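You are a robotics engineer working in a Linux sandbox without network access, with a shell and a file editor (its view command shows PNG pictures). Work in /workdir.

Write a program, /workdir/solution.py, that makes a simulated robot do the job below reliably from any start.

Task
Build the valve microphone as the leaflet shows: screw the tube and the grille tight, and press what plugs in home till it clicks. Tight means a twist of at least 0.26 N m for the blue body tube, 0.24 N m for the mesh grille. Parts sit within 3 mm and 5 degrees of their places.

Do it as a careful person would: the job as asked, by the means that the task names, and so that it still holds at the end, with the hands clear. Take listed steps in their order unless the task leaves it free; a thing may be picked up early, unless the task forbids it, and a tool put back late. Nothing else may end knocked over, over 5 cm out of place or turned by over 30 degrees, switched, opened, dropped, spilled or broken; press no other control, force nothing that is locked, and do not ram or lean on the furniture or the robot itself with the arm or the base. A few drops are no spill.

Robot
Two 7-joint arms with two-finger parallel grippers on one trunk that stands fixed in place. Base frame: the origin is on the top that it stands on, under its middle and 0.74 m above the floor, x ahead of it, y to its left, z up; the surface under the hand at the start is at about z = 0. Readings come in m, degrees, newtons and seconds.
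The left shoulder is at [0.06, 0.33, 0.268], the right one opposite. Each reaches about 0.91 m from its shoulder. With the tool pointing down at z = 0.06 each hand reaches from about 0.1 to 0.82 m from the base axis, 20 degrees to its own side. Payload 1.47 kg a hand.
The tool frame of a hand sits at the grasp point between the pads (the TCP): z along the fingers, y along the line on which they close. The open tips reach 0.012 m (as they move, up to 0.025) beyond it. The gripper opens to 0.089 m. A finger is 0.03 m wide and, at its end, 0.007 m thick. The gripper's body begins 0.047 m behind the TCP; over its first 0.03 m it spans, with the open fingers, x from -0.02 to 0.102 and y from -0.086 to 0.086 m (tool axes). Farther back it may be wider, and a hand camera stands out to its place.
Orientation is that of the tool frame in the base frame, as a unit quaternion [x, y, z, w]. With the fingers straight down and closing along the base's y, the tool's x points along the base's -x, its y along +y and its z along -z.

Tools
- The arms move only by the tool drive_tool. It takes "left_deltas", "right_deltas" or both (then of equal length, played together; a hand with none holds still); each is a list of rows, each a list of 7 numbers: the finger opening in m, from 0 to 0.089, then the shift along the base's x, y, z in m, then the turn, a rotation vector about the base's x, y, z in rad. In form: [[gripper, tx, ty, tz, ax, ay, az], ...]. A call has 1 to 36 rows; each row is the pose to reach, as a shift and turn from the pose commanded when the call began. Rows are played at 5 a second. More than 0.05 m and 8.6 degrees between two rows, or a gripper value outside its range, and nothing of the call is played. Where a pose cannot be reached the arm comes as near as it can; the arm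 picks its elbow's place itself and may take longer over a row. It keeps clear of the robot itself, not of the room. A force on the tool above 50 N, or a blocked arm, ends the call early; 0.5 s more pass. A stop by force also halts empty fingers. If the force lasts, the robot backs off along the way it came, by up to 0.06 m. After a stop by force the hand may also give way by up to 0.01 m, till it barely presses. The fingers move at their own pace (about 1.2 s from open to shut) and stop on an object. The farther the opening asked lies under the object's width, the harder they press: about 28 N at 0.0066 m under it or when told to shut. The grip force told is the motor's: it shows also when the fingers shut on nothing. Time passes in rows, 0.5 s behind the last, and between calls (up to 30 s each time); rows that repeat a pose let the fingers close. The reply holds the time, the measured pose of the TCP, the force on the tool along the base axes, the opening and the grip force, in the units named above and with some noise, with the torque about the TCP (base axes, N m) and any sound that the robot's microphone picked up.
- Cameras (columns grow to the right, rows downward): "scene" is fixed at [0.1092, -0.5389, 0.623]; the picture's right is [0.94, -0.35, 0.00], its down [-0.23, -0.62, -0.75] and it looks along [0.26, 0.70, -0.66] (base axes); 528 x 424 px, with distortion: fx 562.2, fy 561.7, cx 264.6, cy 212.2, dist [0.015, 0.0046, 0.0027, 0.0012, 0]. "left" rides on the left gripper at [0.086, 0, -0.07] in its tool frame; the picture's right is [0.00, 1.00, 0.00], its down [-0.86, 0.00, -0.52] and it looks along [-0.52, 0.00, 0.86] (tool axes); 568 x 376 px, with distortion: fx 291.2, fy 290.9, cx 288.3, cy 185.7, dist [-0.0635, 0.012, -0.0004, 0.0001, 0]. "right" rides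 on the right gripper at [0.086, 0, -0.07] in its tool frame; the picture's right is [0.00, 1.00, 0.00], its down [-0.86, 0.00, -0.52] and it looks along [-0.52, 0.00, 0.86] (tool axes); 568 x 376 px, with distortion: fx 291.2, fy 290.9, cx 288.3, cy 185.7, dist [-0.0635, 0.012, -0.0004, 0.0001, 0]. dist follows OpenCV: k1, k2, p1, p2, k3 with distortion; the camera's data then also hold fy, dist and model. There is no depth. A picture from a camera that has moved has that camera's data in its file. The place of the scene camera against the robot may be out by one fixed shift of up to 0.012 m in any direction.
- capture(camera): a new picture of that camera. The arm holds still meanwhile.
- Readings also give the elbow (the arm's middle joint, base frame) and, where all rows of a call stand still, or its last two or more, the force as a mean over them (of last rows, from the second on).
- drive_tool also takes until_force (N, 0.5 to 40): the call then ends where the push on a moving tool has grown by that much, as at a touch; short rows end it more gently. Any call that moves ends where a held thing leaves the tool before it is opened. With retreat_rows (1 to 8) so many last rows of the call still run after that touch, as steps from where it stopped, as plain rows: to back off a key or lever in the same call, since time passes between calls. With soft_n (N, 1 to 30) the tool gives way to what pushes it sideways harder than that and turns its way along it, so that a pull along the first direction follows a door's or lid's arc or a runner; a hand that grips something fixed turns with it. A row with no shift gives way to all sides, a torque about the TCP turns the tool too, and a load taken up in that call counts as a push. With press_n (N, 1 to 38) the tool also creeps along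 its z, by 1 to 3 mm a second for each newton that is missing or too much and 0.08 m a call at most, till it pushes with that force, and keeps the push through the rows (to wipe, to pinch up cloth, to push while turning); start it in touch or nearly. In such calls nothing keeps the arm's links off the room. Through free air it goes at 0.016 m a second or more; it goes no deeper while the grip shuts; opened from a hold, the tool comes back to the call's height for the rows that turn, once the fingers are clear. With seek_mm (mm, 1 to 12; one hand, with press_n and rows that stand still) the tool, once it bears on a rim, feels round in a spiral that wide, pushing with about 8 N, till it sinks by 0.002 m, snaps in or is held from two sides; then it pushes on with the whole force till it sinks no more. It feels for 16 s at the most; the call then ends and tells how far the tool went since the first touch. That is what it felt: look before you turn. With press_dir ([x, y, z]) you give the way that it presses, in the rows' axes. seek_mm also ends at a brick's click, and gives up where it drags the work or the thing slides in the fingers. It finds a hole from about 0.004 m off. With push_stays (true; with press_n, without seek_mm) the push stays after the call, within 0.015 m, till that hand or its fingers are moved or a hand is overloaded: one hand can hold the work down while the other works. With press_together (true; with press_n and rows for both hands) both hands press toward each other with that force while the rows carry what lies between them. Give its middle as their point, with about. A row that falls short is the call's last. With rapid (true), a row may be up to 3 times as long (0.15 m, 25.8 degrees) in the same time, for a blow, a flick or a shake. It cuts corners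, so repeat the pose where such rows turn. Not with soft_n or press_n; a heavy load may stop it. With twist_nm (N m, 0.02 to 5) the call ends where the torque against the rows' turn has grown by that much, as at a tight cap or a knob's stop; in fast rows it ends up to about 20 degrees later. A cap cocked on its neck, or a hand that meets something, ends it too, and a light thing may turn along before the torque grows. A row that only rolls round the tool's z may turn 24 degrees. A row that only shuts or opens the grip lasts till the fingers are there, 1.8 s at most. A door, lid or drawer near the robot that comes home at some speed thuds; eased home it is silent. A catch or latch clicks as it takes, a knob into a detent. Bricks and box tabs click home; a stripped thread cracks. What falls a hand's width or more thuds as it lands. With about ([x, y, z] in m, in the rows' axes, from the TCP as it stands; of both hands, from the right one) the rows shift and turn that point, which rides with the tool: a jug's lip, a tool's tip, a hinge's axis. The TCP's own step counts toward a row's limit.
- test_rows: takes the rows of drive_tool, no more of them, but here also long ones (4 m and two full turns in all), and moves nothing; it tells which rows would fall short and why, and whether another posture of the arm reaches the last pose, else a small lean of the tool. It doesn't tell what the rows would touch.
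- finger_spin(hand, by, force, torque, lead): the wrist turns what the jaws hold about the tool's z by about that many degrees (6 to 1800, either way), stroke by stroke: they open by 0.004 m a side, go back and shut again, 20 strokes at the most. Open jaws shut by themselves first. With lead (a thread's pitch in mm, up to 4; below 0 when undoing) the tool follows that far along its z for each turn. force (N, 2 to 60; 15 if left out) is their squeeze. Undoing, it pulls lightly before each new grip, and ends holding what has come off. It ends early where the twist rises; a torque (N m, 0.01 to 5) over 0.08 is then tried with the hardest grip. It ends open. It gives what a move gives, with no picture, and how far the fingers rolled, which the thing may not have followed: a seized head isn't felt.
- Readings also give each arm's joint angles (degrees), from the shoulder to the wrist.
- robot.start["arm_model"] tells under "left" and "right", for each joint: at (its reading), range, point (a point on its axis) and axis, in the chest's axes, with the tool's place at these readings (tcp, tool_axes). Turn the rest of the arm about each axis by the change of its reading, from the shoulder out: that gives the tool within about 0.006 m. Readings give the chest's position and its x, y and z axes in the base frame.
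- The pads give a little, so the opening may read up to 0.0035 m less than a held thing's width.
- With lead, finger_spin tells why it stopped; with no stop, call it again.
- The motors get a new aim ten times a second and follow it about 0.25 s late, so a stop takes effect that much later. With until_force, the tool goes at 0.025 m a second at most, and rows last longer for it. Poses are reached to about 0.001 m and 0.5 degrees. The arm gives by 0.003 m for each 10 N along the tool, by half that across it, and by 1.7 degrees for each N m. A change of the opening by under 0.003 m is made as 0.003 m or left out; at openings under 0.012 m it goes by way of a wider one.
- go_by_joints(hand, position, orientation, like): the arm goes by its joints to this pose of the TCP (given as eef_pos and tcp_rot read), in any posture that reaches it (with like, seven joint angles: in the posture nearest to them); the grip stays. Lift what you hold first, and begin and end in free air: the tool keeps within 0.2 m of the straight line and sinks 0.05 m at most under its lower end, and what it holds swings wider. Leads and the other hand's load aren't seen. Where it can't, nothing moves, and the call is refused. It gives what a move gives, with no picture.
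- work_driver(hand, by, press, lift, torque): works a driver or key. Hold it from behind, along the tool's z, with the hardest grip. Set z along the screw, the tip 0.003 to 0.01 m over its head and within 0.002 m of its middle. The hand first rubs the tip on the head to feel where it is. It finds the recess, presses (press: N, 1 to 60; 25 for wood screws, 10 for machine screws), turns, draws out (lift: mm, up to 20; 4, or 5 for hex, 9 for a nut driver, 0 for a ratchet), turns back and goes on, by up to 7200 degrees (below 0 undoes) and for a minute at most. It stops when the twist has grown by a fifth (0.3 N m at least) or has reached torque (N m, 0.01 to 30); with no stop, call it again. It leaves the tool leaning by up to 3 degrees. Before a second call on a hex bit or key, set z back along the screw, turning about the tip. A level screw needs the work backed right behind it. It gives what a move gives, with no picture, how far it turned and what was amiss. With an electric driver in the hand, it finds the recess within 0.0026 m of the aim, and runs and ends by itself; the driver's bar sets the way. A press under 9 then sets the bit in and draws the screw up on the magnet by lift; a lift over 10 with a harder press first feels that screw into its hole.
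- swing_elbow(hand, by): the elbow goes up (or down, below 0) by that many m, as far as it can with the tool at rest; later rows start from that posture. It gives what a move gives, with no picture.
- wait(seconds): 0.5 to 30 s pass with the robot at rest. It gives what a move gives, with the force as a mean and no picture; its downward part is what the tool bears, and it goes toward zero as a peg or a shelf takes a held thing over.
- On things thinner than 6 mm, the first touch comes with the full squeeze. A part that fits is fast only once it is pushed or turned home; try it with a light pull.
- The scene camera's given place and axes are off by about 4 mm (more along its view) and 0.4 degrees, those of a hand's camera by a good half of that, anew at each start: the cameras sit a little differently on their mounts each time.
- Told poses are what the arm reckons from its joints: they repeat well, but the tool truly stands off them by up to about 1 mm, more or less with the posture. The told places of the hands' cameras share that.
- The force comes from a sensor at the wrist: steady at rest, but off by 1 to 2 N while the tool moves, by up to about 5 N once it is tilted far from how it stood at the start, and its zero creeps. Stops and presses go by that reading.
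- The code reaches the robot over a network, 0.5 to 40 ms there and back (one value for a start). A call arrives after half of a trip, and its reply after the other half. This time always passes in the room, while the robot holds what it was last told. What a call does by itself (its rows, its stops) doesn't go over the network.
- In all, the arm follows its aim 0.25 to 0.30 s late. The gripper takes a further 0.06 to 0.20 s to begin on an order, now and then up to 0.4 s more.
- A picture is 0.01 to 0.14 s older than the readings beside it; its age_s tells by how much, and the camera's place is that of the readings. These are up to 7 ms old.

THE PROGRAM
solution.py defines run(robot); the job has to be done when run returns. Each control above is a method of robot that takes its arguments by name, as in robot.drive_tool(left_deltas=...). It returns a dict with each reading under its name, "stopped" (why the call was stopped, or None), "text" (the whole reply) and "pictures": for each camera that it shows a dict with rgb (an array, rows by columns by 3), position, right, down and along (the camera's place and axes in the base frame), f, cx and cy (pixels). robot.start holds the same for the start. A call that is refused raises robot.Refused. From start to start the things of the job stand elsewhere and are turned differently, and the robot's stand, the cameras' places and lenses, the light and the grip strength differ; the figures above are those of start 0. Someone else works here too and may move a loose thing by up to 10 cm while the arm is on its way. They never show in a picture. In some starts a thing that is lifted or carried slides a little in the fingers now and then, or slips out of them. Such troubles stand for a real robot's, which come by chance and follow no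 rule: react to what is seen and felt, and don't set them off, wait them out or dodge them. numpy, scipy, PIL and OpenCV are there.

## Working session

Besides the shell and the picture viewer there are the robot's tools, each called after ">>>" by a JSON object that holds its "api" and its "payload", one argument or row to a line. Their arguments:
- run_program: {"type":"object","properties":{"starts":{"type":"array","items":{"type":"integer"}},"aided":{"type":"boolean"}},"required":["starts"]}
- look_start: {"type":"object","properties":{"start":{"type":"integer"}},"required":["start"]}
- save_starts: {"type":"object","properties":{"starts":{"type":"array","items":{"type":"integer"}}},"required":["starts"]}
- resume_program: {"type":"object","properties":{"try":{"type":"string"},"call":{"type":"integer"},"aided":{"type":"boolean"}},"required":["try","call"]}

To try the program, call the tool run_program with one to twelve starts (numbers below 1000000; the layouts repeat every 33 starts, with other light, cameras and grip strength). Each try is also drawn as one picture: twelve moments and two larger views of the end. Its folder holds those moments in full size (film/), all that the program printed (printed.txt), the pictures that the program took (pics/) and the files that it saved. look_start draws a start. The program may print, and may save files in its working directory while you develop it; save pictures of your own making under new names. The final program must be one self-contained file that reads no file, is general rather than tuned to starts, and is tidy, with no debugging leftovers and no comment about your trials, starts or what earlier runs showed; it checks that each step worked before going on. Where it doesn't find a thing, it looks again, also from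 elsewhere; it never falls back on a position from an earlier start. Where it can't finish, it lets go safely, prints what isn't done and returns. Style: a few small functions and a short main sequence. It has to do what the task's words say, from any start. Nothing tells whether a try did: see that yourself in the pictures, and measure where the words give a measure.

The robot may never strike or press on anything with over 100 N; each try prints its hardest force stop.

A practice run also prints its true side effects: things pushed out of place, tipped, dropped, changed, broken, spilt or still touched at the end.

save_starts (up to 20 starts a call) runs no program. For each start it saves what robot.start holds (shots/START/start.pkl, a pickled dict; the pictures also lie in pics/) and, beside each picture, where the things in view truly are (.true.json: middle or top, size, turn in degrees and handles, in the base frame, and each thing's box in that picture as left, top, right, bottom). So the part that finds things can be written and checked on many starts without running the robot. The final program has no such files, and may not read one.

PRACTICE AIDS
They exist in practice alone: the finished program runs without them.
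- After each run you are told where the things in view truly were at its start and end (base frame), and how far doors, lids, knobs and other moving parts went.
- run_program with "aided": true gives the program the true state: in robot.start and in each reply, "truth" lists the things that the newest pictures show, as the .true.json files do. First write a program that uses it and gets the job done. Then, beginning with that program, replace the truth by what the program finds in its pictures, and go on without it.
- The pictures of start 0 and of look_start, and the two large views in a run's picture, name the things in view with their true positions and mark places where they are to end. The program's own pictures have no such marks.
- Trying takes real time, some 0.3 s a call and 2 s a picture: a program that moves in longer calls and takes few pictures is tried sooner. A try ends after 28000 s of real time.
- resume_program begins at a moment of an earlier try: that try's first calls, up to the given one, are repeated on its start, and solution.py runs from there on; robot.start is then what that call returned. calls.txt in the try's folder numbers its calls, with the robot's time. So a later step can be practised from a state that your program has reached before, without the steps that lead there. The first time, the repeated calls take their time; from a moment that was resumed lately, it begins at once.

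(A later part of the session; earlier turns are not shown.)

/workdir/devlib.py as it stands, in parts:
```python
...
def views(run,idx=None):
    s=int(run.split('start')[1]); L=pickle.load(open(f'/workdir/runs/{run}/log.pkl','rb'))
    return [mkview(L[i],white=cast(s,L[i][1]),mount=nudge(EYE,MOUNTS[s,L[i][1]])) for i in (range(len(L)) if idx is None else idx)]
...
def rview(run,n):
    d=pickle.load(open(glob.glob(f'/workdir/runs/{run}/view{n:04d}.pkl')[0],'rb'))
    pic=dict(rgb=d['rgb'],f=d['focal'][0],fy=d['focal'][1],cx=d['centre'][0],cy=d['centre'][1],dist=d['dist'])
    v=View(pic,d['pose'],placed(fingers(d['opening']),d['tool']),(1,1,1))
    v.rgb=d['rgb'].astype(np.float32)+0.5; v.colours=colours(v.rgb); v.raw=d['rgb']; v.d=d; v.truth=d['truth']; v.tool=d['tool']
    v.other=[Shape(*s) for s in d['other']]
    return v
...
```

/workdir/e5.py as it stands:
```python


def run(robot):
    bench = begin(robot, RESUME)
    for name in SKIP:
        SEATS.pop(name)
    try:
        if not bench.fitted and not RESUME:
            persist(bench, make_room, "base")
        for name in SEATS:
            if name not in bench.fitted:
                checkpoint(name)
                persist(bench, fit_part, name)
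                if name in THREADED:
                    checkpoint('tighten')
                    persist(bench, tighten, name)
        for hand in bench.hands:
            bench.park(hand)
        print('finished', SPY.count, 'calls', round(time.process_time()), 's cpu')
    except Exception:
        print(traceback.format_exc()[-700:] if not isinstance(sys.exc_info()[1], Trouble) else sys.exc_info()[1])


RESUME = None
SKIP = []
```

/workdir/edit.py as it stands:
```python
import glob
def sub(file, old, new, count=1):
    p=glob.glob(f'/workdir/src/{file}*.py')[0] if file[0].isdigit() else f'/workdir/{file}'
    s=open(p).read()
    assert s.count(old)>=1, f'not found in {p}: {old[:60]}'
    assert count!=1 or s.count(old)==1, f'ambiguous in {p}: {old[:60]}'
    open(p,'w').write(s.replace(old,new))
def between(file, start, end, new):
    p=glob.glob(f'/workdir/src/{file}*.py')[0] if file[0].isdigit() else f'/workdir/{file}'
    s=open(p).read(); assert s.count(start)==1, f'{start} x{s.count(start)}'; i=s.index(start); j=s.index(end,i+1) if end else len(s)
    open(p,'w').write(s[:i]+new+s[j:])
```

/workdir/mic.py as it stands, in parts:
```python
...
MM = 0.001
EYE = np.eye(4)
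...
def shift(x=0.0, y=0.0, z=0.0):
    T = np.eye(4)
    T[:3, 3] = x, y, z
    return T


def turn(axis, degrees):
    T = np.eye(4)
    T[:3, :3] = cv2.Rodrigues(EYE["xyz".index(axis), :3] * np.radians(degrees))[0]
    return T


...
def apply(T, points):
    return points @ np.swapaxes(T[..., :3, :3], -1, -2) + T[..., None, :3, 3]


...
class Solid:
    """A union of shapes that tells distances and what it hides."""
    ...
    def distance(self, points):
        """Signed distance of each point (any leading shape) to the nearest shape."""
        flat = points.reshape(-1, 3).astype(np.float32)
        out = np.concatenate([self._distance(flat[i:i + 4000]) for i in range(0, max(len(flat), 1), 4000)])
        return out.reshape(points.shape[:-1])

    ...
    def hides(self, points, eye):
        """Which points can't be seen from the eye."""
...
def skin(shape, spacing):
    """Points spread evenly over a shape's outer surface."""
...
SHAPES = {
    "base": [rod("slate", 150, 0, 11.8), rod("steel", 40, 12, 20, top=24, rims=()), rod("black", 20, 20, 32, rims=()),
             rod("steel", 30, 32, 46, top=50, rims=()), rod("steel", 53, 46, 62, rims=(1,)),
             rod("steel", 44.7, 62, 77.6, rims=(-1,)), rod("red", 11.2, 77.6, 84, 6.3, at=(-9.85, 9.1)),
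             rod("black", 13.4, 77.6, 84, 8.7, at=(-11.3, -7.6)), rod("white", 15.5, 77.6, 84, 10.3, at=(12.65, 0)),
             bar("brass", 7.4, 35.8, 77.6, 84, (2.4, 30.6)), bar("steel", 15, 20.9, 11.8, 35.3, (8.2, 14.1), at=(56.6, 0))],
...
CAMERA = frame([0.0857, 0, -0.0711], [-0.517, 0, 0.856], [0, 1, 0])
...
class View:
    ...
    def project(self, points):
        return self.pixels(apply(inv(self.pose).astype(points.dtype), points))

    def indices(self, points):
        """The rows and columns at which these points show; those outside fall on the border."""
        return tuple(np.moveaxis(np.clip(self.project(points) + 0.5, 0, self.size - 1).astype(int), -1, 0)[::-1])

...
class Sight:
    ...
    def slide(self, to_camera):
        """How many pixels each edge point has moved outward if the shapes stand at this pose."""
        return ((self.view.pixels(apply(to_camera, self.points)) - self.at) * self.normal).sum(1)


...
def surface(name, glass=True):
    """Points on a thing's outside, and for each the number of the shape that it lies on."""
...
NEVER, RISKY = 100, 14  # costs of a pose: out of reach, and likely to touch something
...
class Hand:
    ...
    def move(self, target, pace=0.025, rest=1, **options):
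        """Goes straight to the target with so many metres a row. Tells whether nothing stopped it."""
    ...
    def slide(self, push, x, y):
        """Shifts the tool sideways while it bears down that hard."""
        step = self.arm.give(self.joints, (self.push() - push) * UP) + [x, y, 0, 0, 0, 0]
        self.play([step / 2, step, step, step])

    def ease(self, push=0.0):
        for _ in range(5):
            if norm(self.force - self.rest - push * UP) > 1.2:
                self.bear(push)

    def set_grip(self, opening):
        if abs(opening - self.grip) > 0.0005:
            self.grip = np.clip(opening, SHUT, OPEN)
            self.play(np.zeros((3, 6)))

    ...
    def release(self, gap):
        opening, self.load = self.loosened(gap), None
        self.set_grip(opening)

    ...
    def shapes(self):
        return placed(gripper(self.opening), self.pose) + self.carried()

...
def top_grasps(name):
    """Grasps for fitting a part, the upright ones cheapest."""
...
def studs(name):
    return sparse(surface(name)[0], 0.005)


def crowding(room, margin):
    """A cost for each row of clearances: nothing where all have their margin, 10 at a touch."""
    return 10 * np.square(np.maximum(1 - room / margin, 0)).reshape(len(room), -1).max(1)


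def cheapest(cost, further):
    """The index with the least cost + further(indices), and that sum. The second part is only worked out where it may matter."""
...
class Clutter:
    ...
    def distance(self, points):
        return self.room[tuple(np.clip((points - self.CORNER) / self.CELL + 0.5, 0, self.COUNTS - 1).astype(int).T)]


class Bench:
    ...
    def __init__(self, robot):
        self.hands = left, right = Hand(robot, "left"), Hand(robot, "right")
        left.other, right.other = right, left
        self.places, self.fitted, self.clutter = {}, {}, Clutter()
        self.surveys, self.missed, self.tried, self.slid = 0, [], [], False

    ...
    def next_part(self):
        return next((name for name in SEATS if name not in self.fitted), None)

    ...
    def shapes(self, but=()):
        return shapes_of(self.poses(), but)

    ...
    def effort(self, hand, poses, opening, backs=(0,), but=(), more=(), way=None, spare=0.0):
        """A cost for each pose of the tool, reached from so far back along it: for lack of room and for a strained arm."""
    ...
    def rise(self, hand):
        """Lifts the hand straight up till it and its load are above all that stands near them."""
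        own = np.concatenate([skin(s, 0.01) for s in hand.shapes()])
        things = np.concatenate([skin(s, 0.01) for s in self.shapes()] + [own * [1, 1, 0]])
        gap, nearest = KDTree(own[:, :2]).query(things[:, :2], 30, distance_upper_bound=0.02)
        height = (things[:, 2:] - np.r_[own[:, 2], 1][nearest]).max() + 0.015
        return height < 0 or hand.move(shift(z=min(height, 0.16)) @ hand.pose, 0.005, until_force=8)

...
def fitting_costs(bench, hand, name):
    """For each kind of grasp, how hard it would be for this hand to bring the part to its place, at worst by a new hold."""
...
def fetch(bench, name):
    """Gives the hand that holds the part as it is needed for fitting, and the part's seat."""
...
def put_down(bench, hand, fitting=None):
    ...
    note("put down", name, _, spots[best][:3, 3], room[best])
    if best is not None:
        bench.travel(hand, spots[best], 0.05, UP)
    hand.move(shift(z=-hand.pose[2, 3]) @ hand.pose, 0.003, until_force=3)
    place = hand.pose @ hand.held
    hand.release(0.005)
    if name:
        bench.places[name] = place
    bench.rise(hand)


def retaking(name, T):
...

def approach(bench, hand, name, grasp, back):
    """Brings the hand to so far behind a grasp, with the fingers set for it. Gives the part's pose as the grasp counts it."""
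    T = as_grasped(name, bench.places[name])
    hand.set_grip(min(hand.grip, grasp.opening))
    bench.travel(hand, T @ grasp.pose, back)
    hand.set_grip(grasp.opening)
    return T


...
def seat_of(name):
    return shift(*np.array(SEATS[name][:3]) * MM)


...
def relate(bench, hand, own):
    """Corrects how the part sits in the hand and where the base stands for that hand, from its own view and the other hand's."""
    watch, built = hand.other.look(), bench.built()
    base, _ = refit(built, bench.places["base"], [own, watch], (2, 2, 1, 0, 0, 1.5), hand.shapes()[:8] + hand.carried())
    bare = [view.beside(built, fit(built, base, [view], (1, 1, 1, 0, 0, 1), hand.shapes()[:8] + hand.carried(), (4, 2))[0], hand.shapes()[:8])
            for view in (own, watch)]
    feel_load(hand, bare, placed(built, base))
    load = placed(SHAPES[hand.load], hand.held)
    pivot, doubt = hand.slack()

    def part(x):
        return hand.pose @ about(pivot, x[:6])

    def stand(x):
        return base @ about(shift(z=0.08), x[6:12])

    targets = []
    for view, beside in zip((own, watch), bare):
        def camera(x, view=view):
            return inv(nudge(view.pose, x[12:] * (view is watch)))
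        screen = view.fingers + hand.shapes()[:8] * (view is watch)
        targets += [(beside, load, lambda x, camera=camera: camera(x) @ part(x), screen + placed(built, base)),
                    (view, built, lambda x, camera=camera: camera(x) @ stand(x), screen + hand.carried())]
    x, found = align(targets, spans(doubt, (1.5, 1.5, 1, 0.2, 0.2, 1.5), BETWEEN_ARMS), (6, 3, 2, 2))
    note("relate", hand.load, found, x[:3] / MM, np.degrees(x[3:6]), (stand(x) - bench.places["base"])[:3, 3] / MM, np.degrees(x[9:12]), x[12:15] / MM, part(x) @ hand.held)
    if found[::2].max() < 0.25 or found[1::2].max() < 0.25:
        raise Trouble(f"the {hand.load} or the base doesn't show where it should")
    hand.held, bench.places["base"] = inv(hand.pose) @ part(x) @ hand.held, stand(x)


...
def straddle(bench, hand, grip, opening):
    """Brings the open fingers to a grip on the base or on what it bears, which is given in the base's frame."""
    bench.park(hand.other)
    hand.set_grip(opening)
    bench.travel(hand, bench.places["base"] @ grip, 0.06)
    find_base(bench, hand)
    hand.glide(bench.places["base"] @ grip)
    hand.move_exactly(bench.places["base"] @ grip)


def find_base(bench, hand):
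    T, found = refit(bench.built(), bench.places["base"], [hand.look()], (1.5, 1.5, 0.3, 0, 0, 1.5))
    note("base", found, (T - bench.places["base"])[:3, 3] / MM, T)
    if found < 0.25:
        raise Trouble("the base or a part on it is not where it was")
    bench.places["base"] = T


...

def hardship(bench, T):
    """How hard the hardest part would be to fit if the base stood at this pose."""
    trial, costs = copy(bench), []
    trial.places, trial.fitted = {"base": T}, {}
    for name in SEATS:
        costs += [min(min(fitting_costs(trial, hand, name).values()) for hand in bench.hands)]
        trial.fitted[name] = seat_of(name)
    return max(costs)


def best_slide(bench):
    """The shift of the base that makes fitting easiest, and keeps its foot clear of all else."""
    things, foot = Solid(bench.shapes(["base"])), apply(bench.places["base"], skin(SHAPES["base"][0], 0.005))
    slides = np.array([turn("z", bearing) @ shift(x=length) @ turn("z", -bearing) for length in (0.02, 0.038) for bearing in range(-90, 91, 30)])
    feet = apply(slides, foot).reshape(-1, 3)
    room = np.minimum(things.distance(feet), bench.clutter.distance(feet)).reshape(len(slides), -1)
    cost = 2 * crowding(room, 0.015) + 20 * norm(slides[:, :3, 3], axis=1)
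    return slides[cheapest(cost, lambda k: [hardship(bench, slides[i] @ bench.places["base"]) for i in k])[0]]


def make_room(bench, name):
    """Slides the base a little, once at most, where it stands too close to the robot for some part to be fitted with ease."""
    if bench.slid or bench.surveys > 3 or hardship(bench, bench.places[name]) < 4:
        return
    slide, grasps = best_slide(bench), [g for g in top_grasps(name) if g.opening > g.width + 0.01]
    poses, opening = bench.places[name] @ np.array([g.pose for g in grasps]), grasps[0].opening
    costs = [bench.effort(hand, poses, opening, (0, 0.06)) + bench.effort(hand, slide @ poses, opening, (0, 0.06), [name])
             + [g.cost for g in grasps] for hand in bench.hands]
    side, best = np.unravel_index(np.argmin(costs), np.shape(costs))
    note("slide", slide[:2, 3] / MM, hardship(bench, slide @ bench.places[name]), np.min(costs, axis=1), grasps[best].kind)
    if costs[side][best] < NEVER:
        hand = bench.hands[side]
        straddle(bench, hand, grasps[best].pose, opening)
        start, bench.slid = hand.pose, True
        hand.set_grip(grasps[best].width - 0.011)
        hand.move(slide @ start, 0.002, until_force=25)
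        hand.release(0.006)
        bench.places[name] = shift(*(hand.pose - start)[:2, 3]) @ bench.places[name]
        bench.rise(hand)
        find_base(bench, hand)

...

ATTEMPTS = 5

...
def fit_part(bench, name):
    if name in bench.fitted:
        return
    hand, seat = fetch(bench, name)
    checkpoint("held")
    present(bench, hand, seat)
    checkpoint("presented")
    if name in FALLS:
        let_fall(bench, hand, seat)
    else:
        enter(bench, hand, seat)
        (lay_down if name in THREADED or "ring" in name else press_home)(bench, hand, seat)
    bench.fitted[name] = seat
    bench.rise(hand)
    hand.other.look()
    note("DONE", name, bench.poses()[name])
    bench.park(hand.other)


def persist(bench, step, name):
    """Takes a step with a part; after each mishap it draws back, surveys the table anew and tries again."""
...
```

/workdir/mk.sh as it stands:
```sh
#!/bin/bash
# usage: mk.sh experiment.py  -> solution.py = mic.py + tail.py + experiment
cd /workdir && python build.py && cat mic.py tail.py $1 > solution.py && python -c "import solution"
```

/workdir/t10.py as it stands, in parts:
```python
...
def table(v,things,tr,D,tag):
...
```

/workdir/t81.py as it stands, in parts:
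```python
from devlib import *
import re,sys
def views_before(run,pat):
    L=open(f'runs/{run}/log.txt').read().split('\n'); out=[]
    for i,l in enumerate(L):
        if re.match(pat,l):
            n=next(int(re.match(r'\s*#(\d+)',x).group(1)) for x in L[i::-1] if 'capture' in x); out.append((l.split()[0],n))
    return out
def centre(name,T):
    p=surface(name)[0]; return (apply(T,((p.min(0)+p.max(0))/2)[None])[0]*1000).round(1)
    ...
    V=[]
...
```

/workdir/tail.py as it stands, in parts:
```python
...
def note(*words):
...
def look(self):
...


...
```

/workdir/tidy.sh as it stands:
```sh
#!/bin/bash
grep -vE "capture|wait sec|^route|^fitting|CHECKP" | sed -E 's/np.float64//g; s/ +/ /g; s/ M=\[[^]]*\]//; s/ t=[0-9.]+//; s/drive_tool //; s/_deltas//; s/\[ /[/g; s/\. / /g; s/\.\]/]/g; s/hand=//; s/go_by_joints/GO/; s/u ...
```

```bash
cd /workdir && for s in 20 17; do grep -B30 "TROUBLE the capsule" runs/037_start$s/log.txt | grep -v "^  #\|^route" | ./tidy.sh 170 | tail -7; done; grep -B12 -A3 "TROUBLE the grille" runs/037_start32/log.txt | ./tidy.sh 330; grep "^entered circuit\|^relate circuit\|^sought circuit" runs/037_start24/log.txt | ./tidy.sh 250
```

```text
vantage left 1.53 [-0.06 -0.07 0.19] 0.00
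looked for capsule 0.72 c=[282.1 -127.8 15.2] tilt=89.7 TRUE [282 -128 15] tilt=90 yaw=168.0
choices capsule ('left', (7.45), 6.75, 'loose', 41) ('right', (9.06), 6.75, 'loose', 41)
seen capsule 0.55 0.71 2 c=[281.8 -127.7 15.5] tilt=89.1 c=[281.7 -127.6 15.4] tilt=89.1 TRUE [282 -128 15] tilt=90 yaw=168.0
choices capsule ('left', (7.44), 6.75, 'loose', 41)
moved capsule 0.00 c=[281.8 -127.7 15.5] tilt=89.1 TRUE [282 -128 15] tilt=90 yaw=168.0
TROUBLE the capsule is not where it was
vantage right 1.60 [-0.01 0.03 0.21] 0.00
looked for capsule 0.83 c=[307.6 -385.5 15.3] tilt=87.8 TRUE [307 -385 15] tilt=90 yaw=23.0
choices capsule ('right', (10.65), 6.0, 'loose', 41)
seen capsule 0.73 0.73 2 c=[307.2 -385.3 16.2] tilt=86.4 c=[307 -384.4 15.3] tilt=90.3 TRUE [307 -385 15] tilt=90 yaw=23.0
choices capsule ('right', (9.55), 6.0, 'loose', 41)
moved capsule 0.00 c=[307.2 -385.3 16.2] tilt=86.4 TRUE [307 -385 15] tilt=90 yaw=23.0
TROUBLE the capsule is not where it was
base 0.53 [0.19 -0.88 0.04] c=[194.2 169.9 42.1] tilt=0.0 TRUE [194 171 42] tilt=0 yaw=-174.0
 #1063 right=8x[67 -0.19 -1.54 -60.44 0 -0.03 0.89] uf=8 -> p=[193.9 169.9 198 ] F=[-0.2 0.4 -0.4] w=67.2 g=0.0 
 #1064 right=3x[67 0.21 -0.04 0.26 0.16 -0.05 -0.16] -> p=[194 169.6 198.3] F=[-0.33 0.42 -0.46] w=67.2 g=0.0 
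 #1065 right=2x[67 0.07 0.15 -0.02 -0.19 0.09 0.19] -> p=[194.1 169.8 198.3] F=[-0.4 0.6 -0.3] w=67.2 g=0.1 
 #1066 finger_spin right by=1100 force=25 torque=0.34 lead=1.3 -> p=[194.2 169.8 198.4] F=[-0.45 0.45 -0.17] w=53.7 g=26.5 fingers rolled: 0.0 | strokes: 0 | stopped: the wrist has no room to roll
 #1067 right=12x[53.7 0 0 51.74 0 0 0 ] uf=8 -> p=[194.1 169.7 250.5] F=[-0.3 0.5 -0.6] w=53.7 g=0.1 
spun grille c=[194.1 169.9 187.1] tilt=0.0 TRUE [194 171 191] tilt=0 yaw=51.0
base c=[194.2 169.9 42.1] tilt=0.0 TRUE [194 171 42] tilt=0 yaw=-174.0
TROUBLE the grille did not get tight
 #1070 right=3x[89 0 0 0 0 0 0] -> p=[194.1 169.7 250.2] F=[-0.35 0.48 -0.67] w=88.5 g=0.0 
 #1071 right=10x[89 0 0 90 0 0 0] uf=8 -> p=[194.2 169.7 339.8] F=[-0.3 0.5 -0.7] w=88.5 g=0.1 
relate circuit board [0.68 0.48 0.43 0.56] [-0.45 -0.04 0.5 ] [-0.09 0.58 -0 ] [0.44 0.03 1 ] [0.03 0.07 -0.04] [0.53 0.68 0.27] c=[250.3 -38.4 190.8] tilt=0.0 TRUE [250 -39 191] tilt=2 yaw=-161.0
relate circuit board [0.66 0.52 0.38 0.56] [-0.1 0.06 0.12] [0.07 0.04 -0.05] [0.64 -0.38 0.03] [0.04 0.04 -0.28] [0.64 0.48 0.04] c=[250.2 -37.2 138.2] tilt=0.2 TRUE [251 -39 139] tilt=2 yaw=-162.0
entered circuit board 5.88 c=[250.8 -38.6 131.7] tilt=0.2 TRUE [251 -40 132] tilt=2 yaw=-162.0
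relate circuit board [0.65 0.31 0.65 0.59] [-2.09 -0.14 1.07] [-0.47 -0.33 -0.14] [-0.3 -0.42 -0.35] [0.14 0.07 -0.43] [1.25 -0.27 -0.4 ] c=[252.5 -42.8 193.4] tilt=5.2 TRUE [252 -42 192] tilt=5 yaw=17.0
relate circuit board [0.59 0.55 0.42 0.56] [-1.01 -0.03 0.24] [-0.03 -0.13 0.01] [0.61 0.04 0.93] [0.12 0.03 -0.2 ] [1.37 -0.32 0.71] c=[251 -39.9 138.3] tilt=0.3 TRUE [250 -39 137] tilt=0 yaw=17.0
entered circuit board 4.59 c=[251.4 -39.7 131.1] tilt=0.3 TRUE [251 -39 130] tilt=0 yaw=17.0
sought circuit board 3 59 2.65 c=[251.2 -39 129.1] tilt=0.2 TRUE [251 -38 128] tilt=1 yaw=17.0
```

```bash
cd /workdir && export OMP_NUM_THREADS=1 OPENBLAS_NUM_THREADS=1; cat > t89.py <<'EOF'
from t81 import *
ims=[]
for run in ('037_start20','037_start17'):
    for kind,n in views_before(run,'moved capsule')[:1]:
        v=rview(run,n); P=apply(v.d['places']['capsule'],surface('capsule')[0]); print(n,(~v.blind[v.indices(P)]).mean(),v.project(P).mean(0)); ims.append(v.raw[...,::-1])
cv2.imwrite('v/a.png',np.hstack(ims))
EOF
python t89.py
```

```text
803 1.0 [285.73 219.42]
753 1.0 [288.77 209.09]
```

View /workdir/v/a.png

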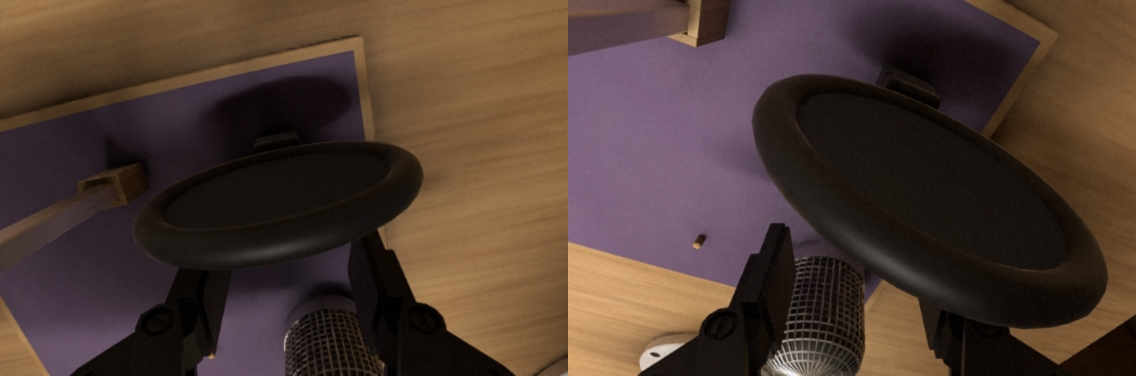

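```bash
cd /workdir && export OMP_NUM_THREADS=1 OPENBLAS_NUM_THREADS=1; cat > ed_h.py <<'EOF'
from edit import *
sub('70','''        approach(bench, hand, name, grasp, back)
        views.append(hand.look())
''','''        approach(bench, hand, name, grasp, back)
        if Solid(bench.shapes([name])).hides(apply(bench.places[name], studs(name)), (hand.pose @ CAMERA)[:3, 3]).mean() > 0.7:
            continue
        views.append(hand.look())
''')
sub('80','if found[::2].max() < 0.25 or found[1::2].max() < 0.25:','if found[::2].max() < 0.15 or found[1::2].max() < 0.25:')
sub('80','''            break
    bench.rise(hand)
''','''            break
    hand.set_grip(opening)
    bench.rise(hand)
''')
sub('60','self.surveys, self.missed, self.tried, self.slid = 0, [], [], False','self.surveys, self.missed, self.tried, self.judged = 0, [], [], EYE')
between('80','def hardship(bench, T):',None,'''def hardship(bench, T):
    """How hard the hardest of the remaining parts would be to fit if the base stood at this pose."""
    trial, costs = copy(bench), []
    trial.places, trial.fitted = {"base": T}, dict(bench.fitted)
    while name := trial.next_part():
        costs += [min(min(fitting_costs(trial, hand, name).values()) for hand in bench.hands)]
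        trial.fitted[name] = seat_of(name)
    return max(costs)


def best_slide(bench):
    """The shift of the base that makes fitting easiest, and keeps its foot clear of all else."""
    things = Solid(bench.shapes(["base", *bench.fitted]))
    slides = np.array([turn("z", bearing) @ shift(x=length) @ turn("z", -bearing) for length in (0.02, 0.038) for bearing in range(-90, 91, 30)])
    feet = apply(slides @ bench.places["base"], skin(SHAPES["base"][0], 0.005)).reshape(-1, 3)
    room = np.minimum(things.distance(feet), bench.clutter.distance(feet)).reshape(len(slides), -1)
    cost = 2 * crowding(room, 0.015) + 20 * norm(slides[:, :3, 3], axis=1)
    return slides[cheapest(cost, lambda k: [hardship(bench, slides[i] @ bench.places["base"]) for i in k])[0]]


def slide_base(bench, slide):
    """Takes the base by its head, if a hand gets at that, and slides it over the table."""
    grasps = [g for g in top_grasps("base") if g.opening > g.width + 0.01]
    poses, opening = bench.places["base"] @ np.array([g.pose for g in grasps]), grasps[0].opening
    costs = [bench.effort(hand, poses, opening, (0, 0.06)) + bench.effort(hand, slide @ poses, opening, (0, 0.06), ["base", *bench.fitted])
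             + [g.cost for g in grasps] for hand in bench.hands]
    side, best = np.unravel_index(np.argmin(costs), np.shape(costs))
    note("slide", slide[:2, 3] / MM, hardship(bench, slide @ bench.places["base"]), np.min(costs, axis=1), grasps[best].kind)
    if costs[side][best] < NEVER:
        hand = bench.hands[side]
        straddle(bench, hand, grasps[best].pose, opening)
        start = hand.pose
        hand.set_grip(grasps[best].width - 0.011)
        hand.move(slide @ start, 0.002, until_force=25)
        hand.release(0.012)
        bench.places["base"] = bench.judged = shift(*(hand.pose - start)[:2, 3]) @ bench.places["base"]
        bench.rise(hand)
        find_base(bench, hand)


def make_room(bench):
    """Slides the base a little where it is found too close to the robot for some part to be fitted with ease."""
    if norm((bench.places["base"] - bench.judged)[:2, 3]) > 0.015 and not any(hand.load for hand in bench.hands):
        if len(bench.hands[0].mishaps) < 3 and len(bench.fitted) < 4 and hardship(bench, bench.places["base"]) > 4:
            slide_base(bench, best_slide(bench))
        bench.judged = bench.places["base"]
''')
sub('90','''        persist(bench, make_room, "base")
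''','')
sub('90','''        return
    hand, seat = fetch(bench, name)''','''        return
    make_room(bench)
    hand, seat = fetch(bench, name)''')
sub('e5.py','''        if not bench.fitted and not RESUME:
            persist(bench, make_room, "base")
''','')
sub('90','ATTEMPTS = 5','ATTEMPTS = 7')
EOF
python ed_h.py && ./mk.sh e5.py && sed -n '/^def begin/,$p' tail.py; grep -n "CHECKPOINT.* grille" runs/037_start25/log.txt runs/037_start15/log.txt
```

```text
def begin(robot, resume=None):
    global SPY, BENCH, FIRST
    SPY = Spy(robot)
    if resume:
        state = pickle.load(open(resume, 'rb'))
        SPY.count, now, SPY.start = state['count'], robot.start, state['start']
    FIRST = SPY.start
    BENCH = Bench(SPY)
    if resume:
        BENCH.places, BENCH.fitted, BENCH.clutter.bare, BENCH.surveys = state['places'], state['fitted'], state['bare'], 1
        BENCH.clutter.update([], BENCH.shapes())
        for h, d in zip(BENCH.hands, state['hands']):
            h.__dict__.update(d)
    return BENCH
runs/037_start25/log.txt:1120:== CHECKPOINT 830 grille cpu=109
runs/037_start15/log.txt:1110:== CHECKPOINT 809 grille cpu=115
```

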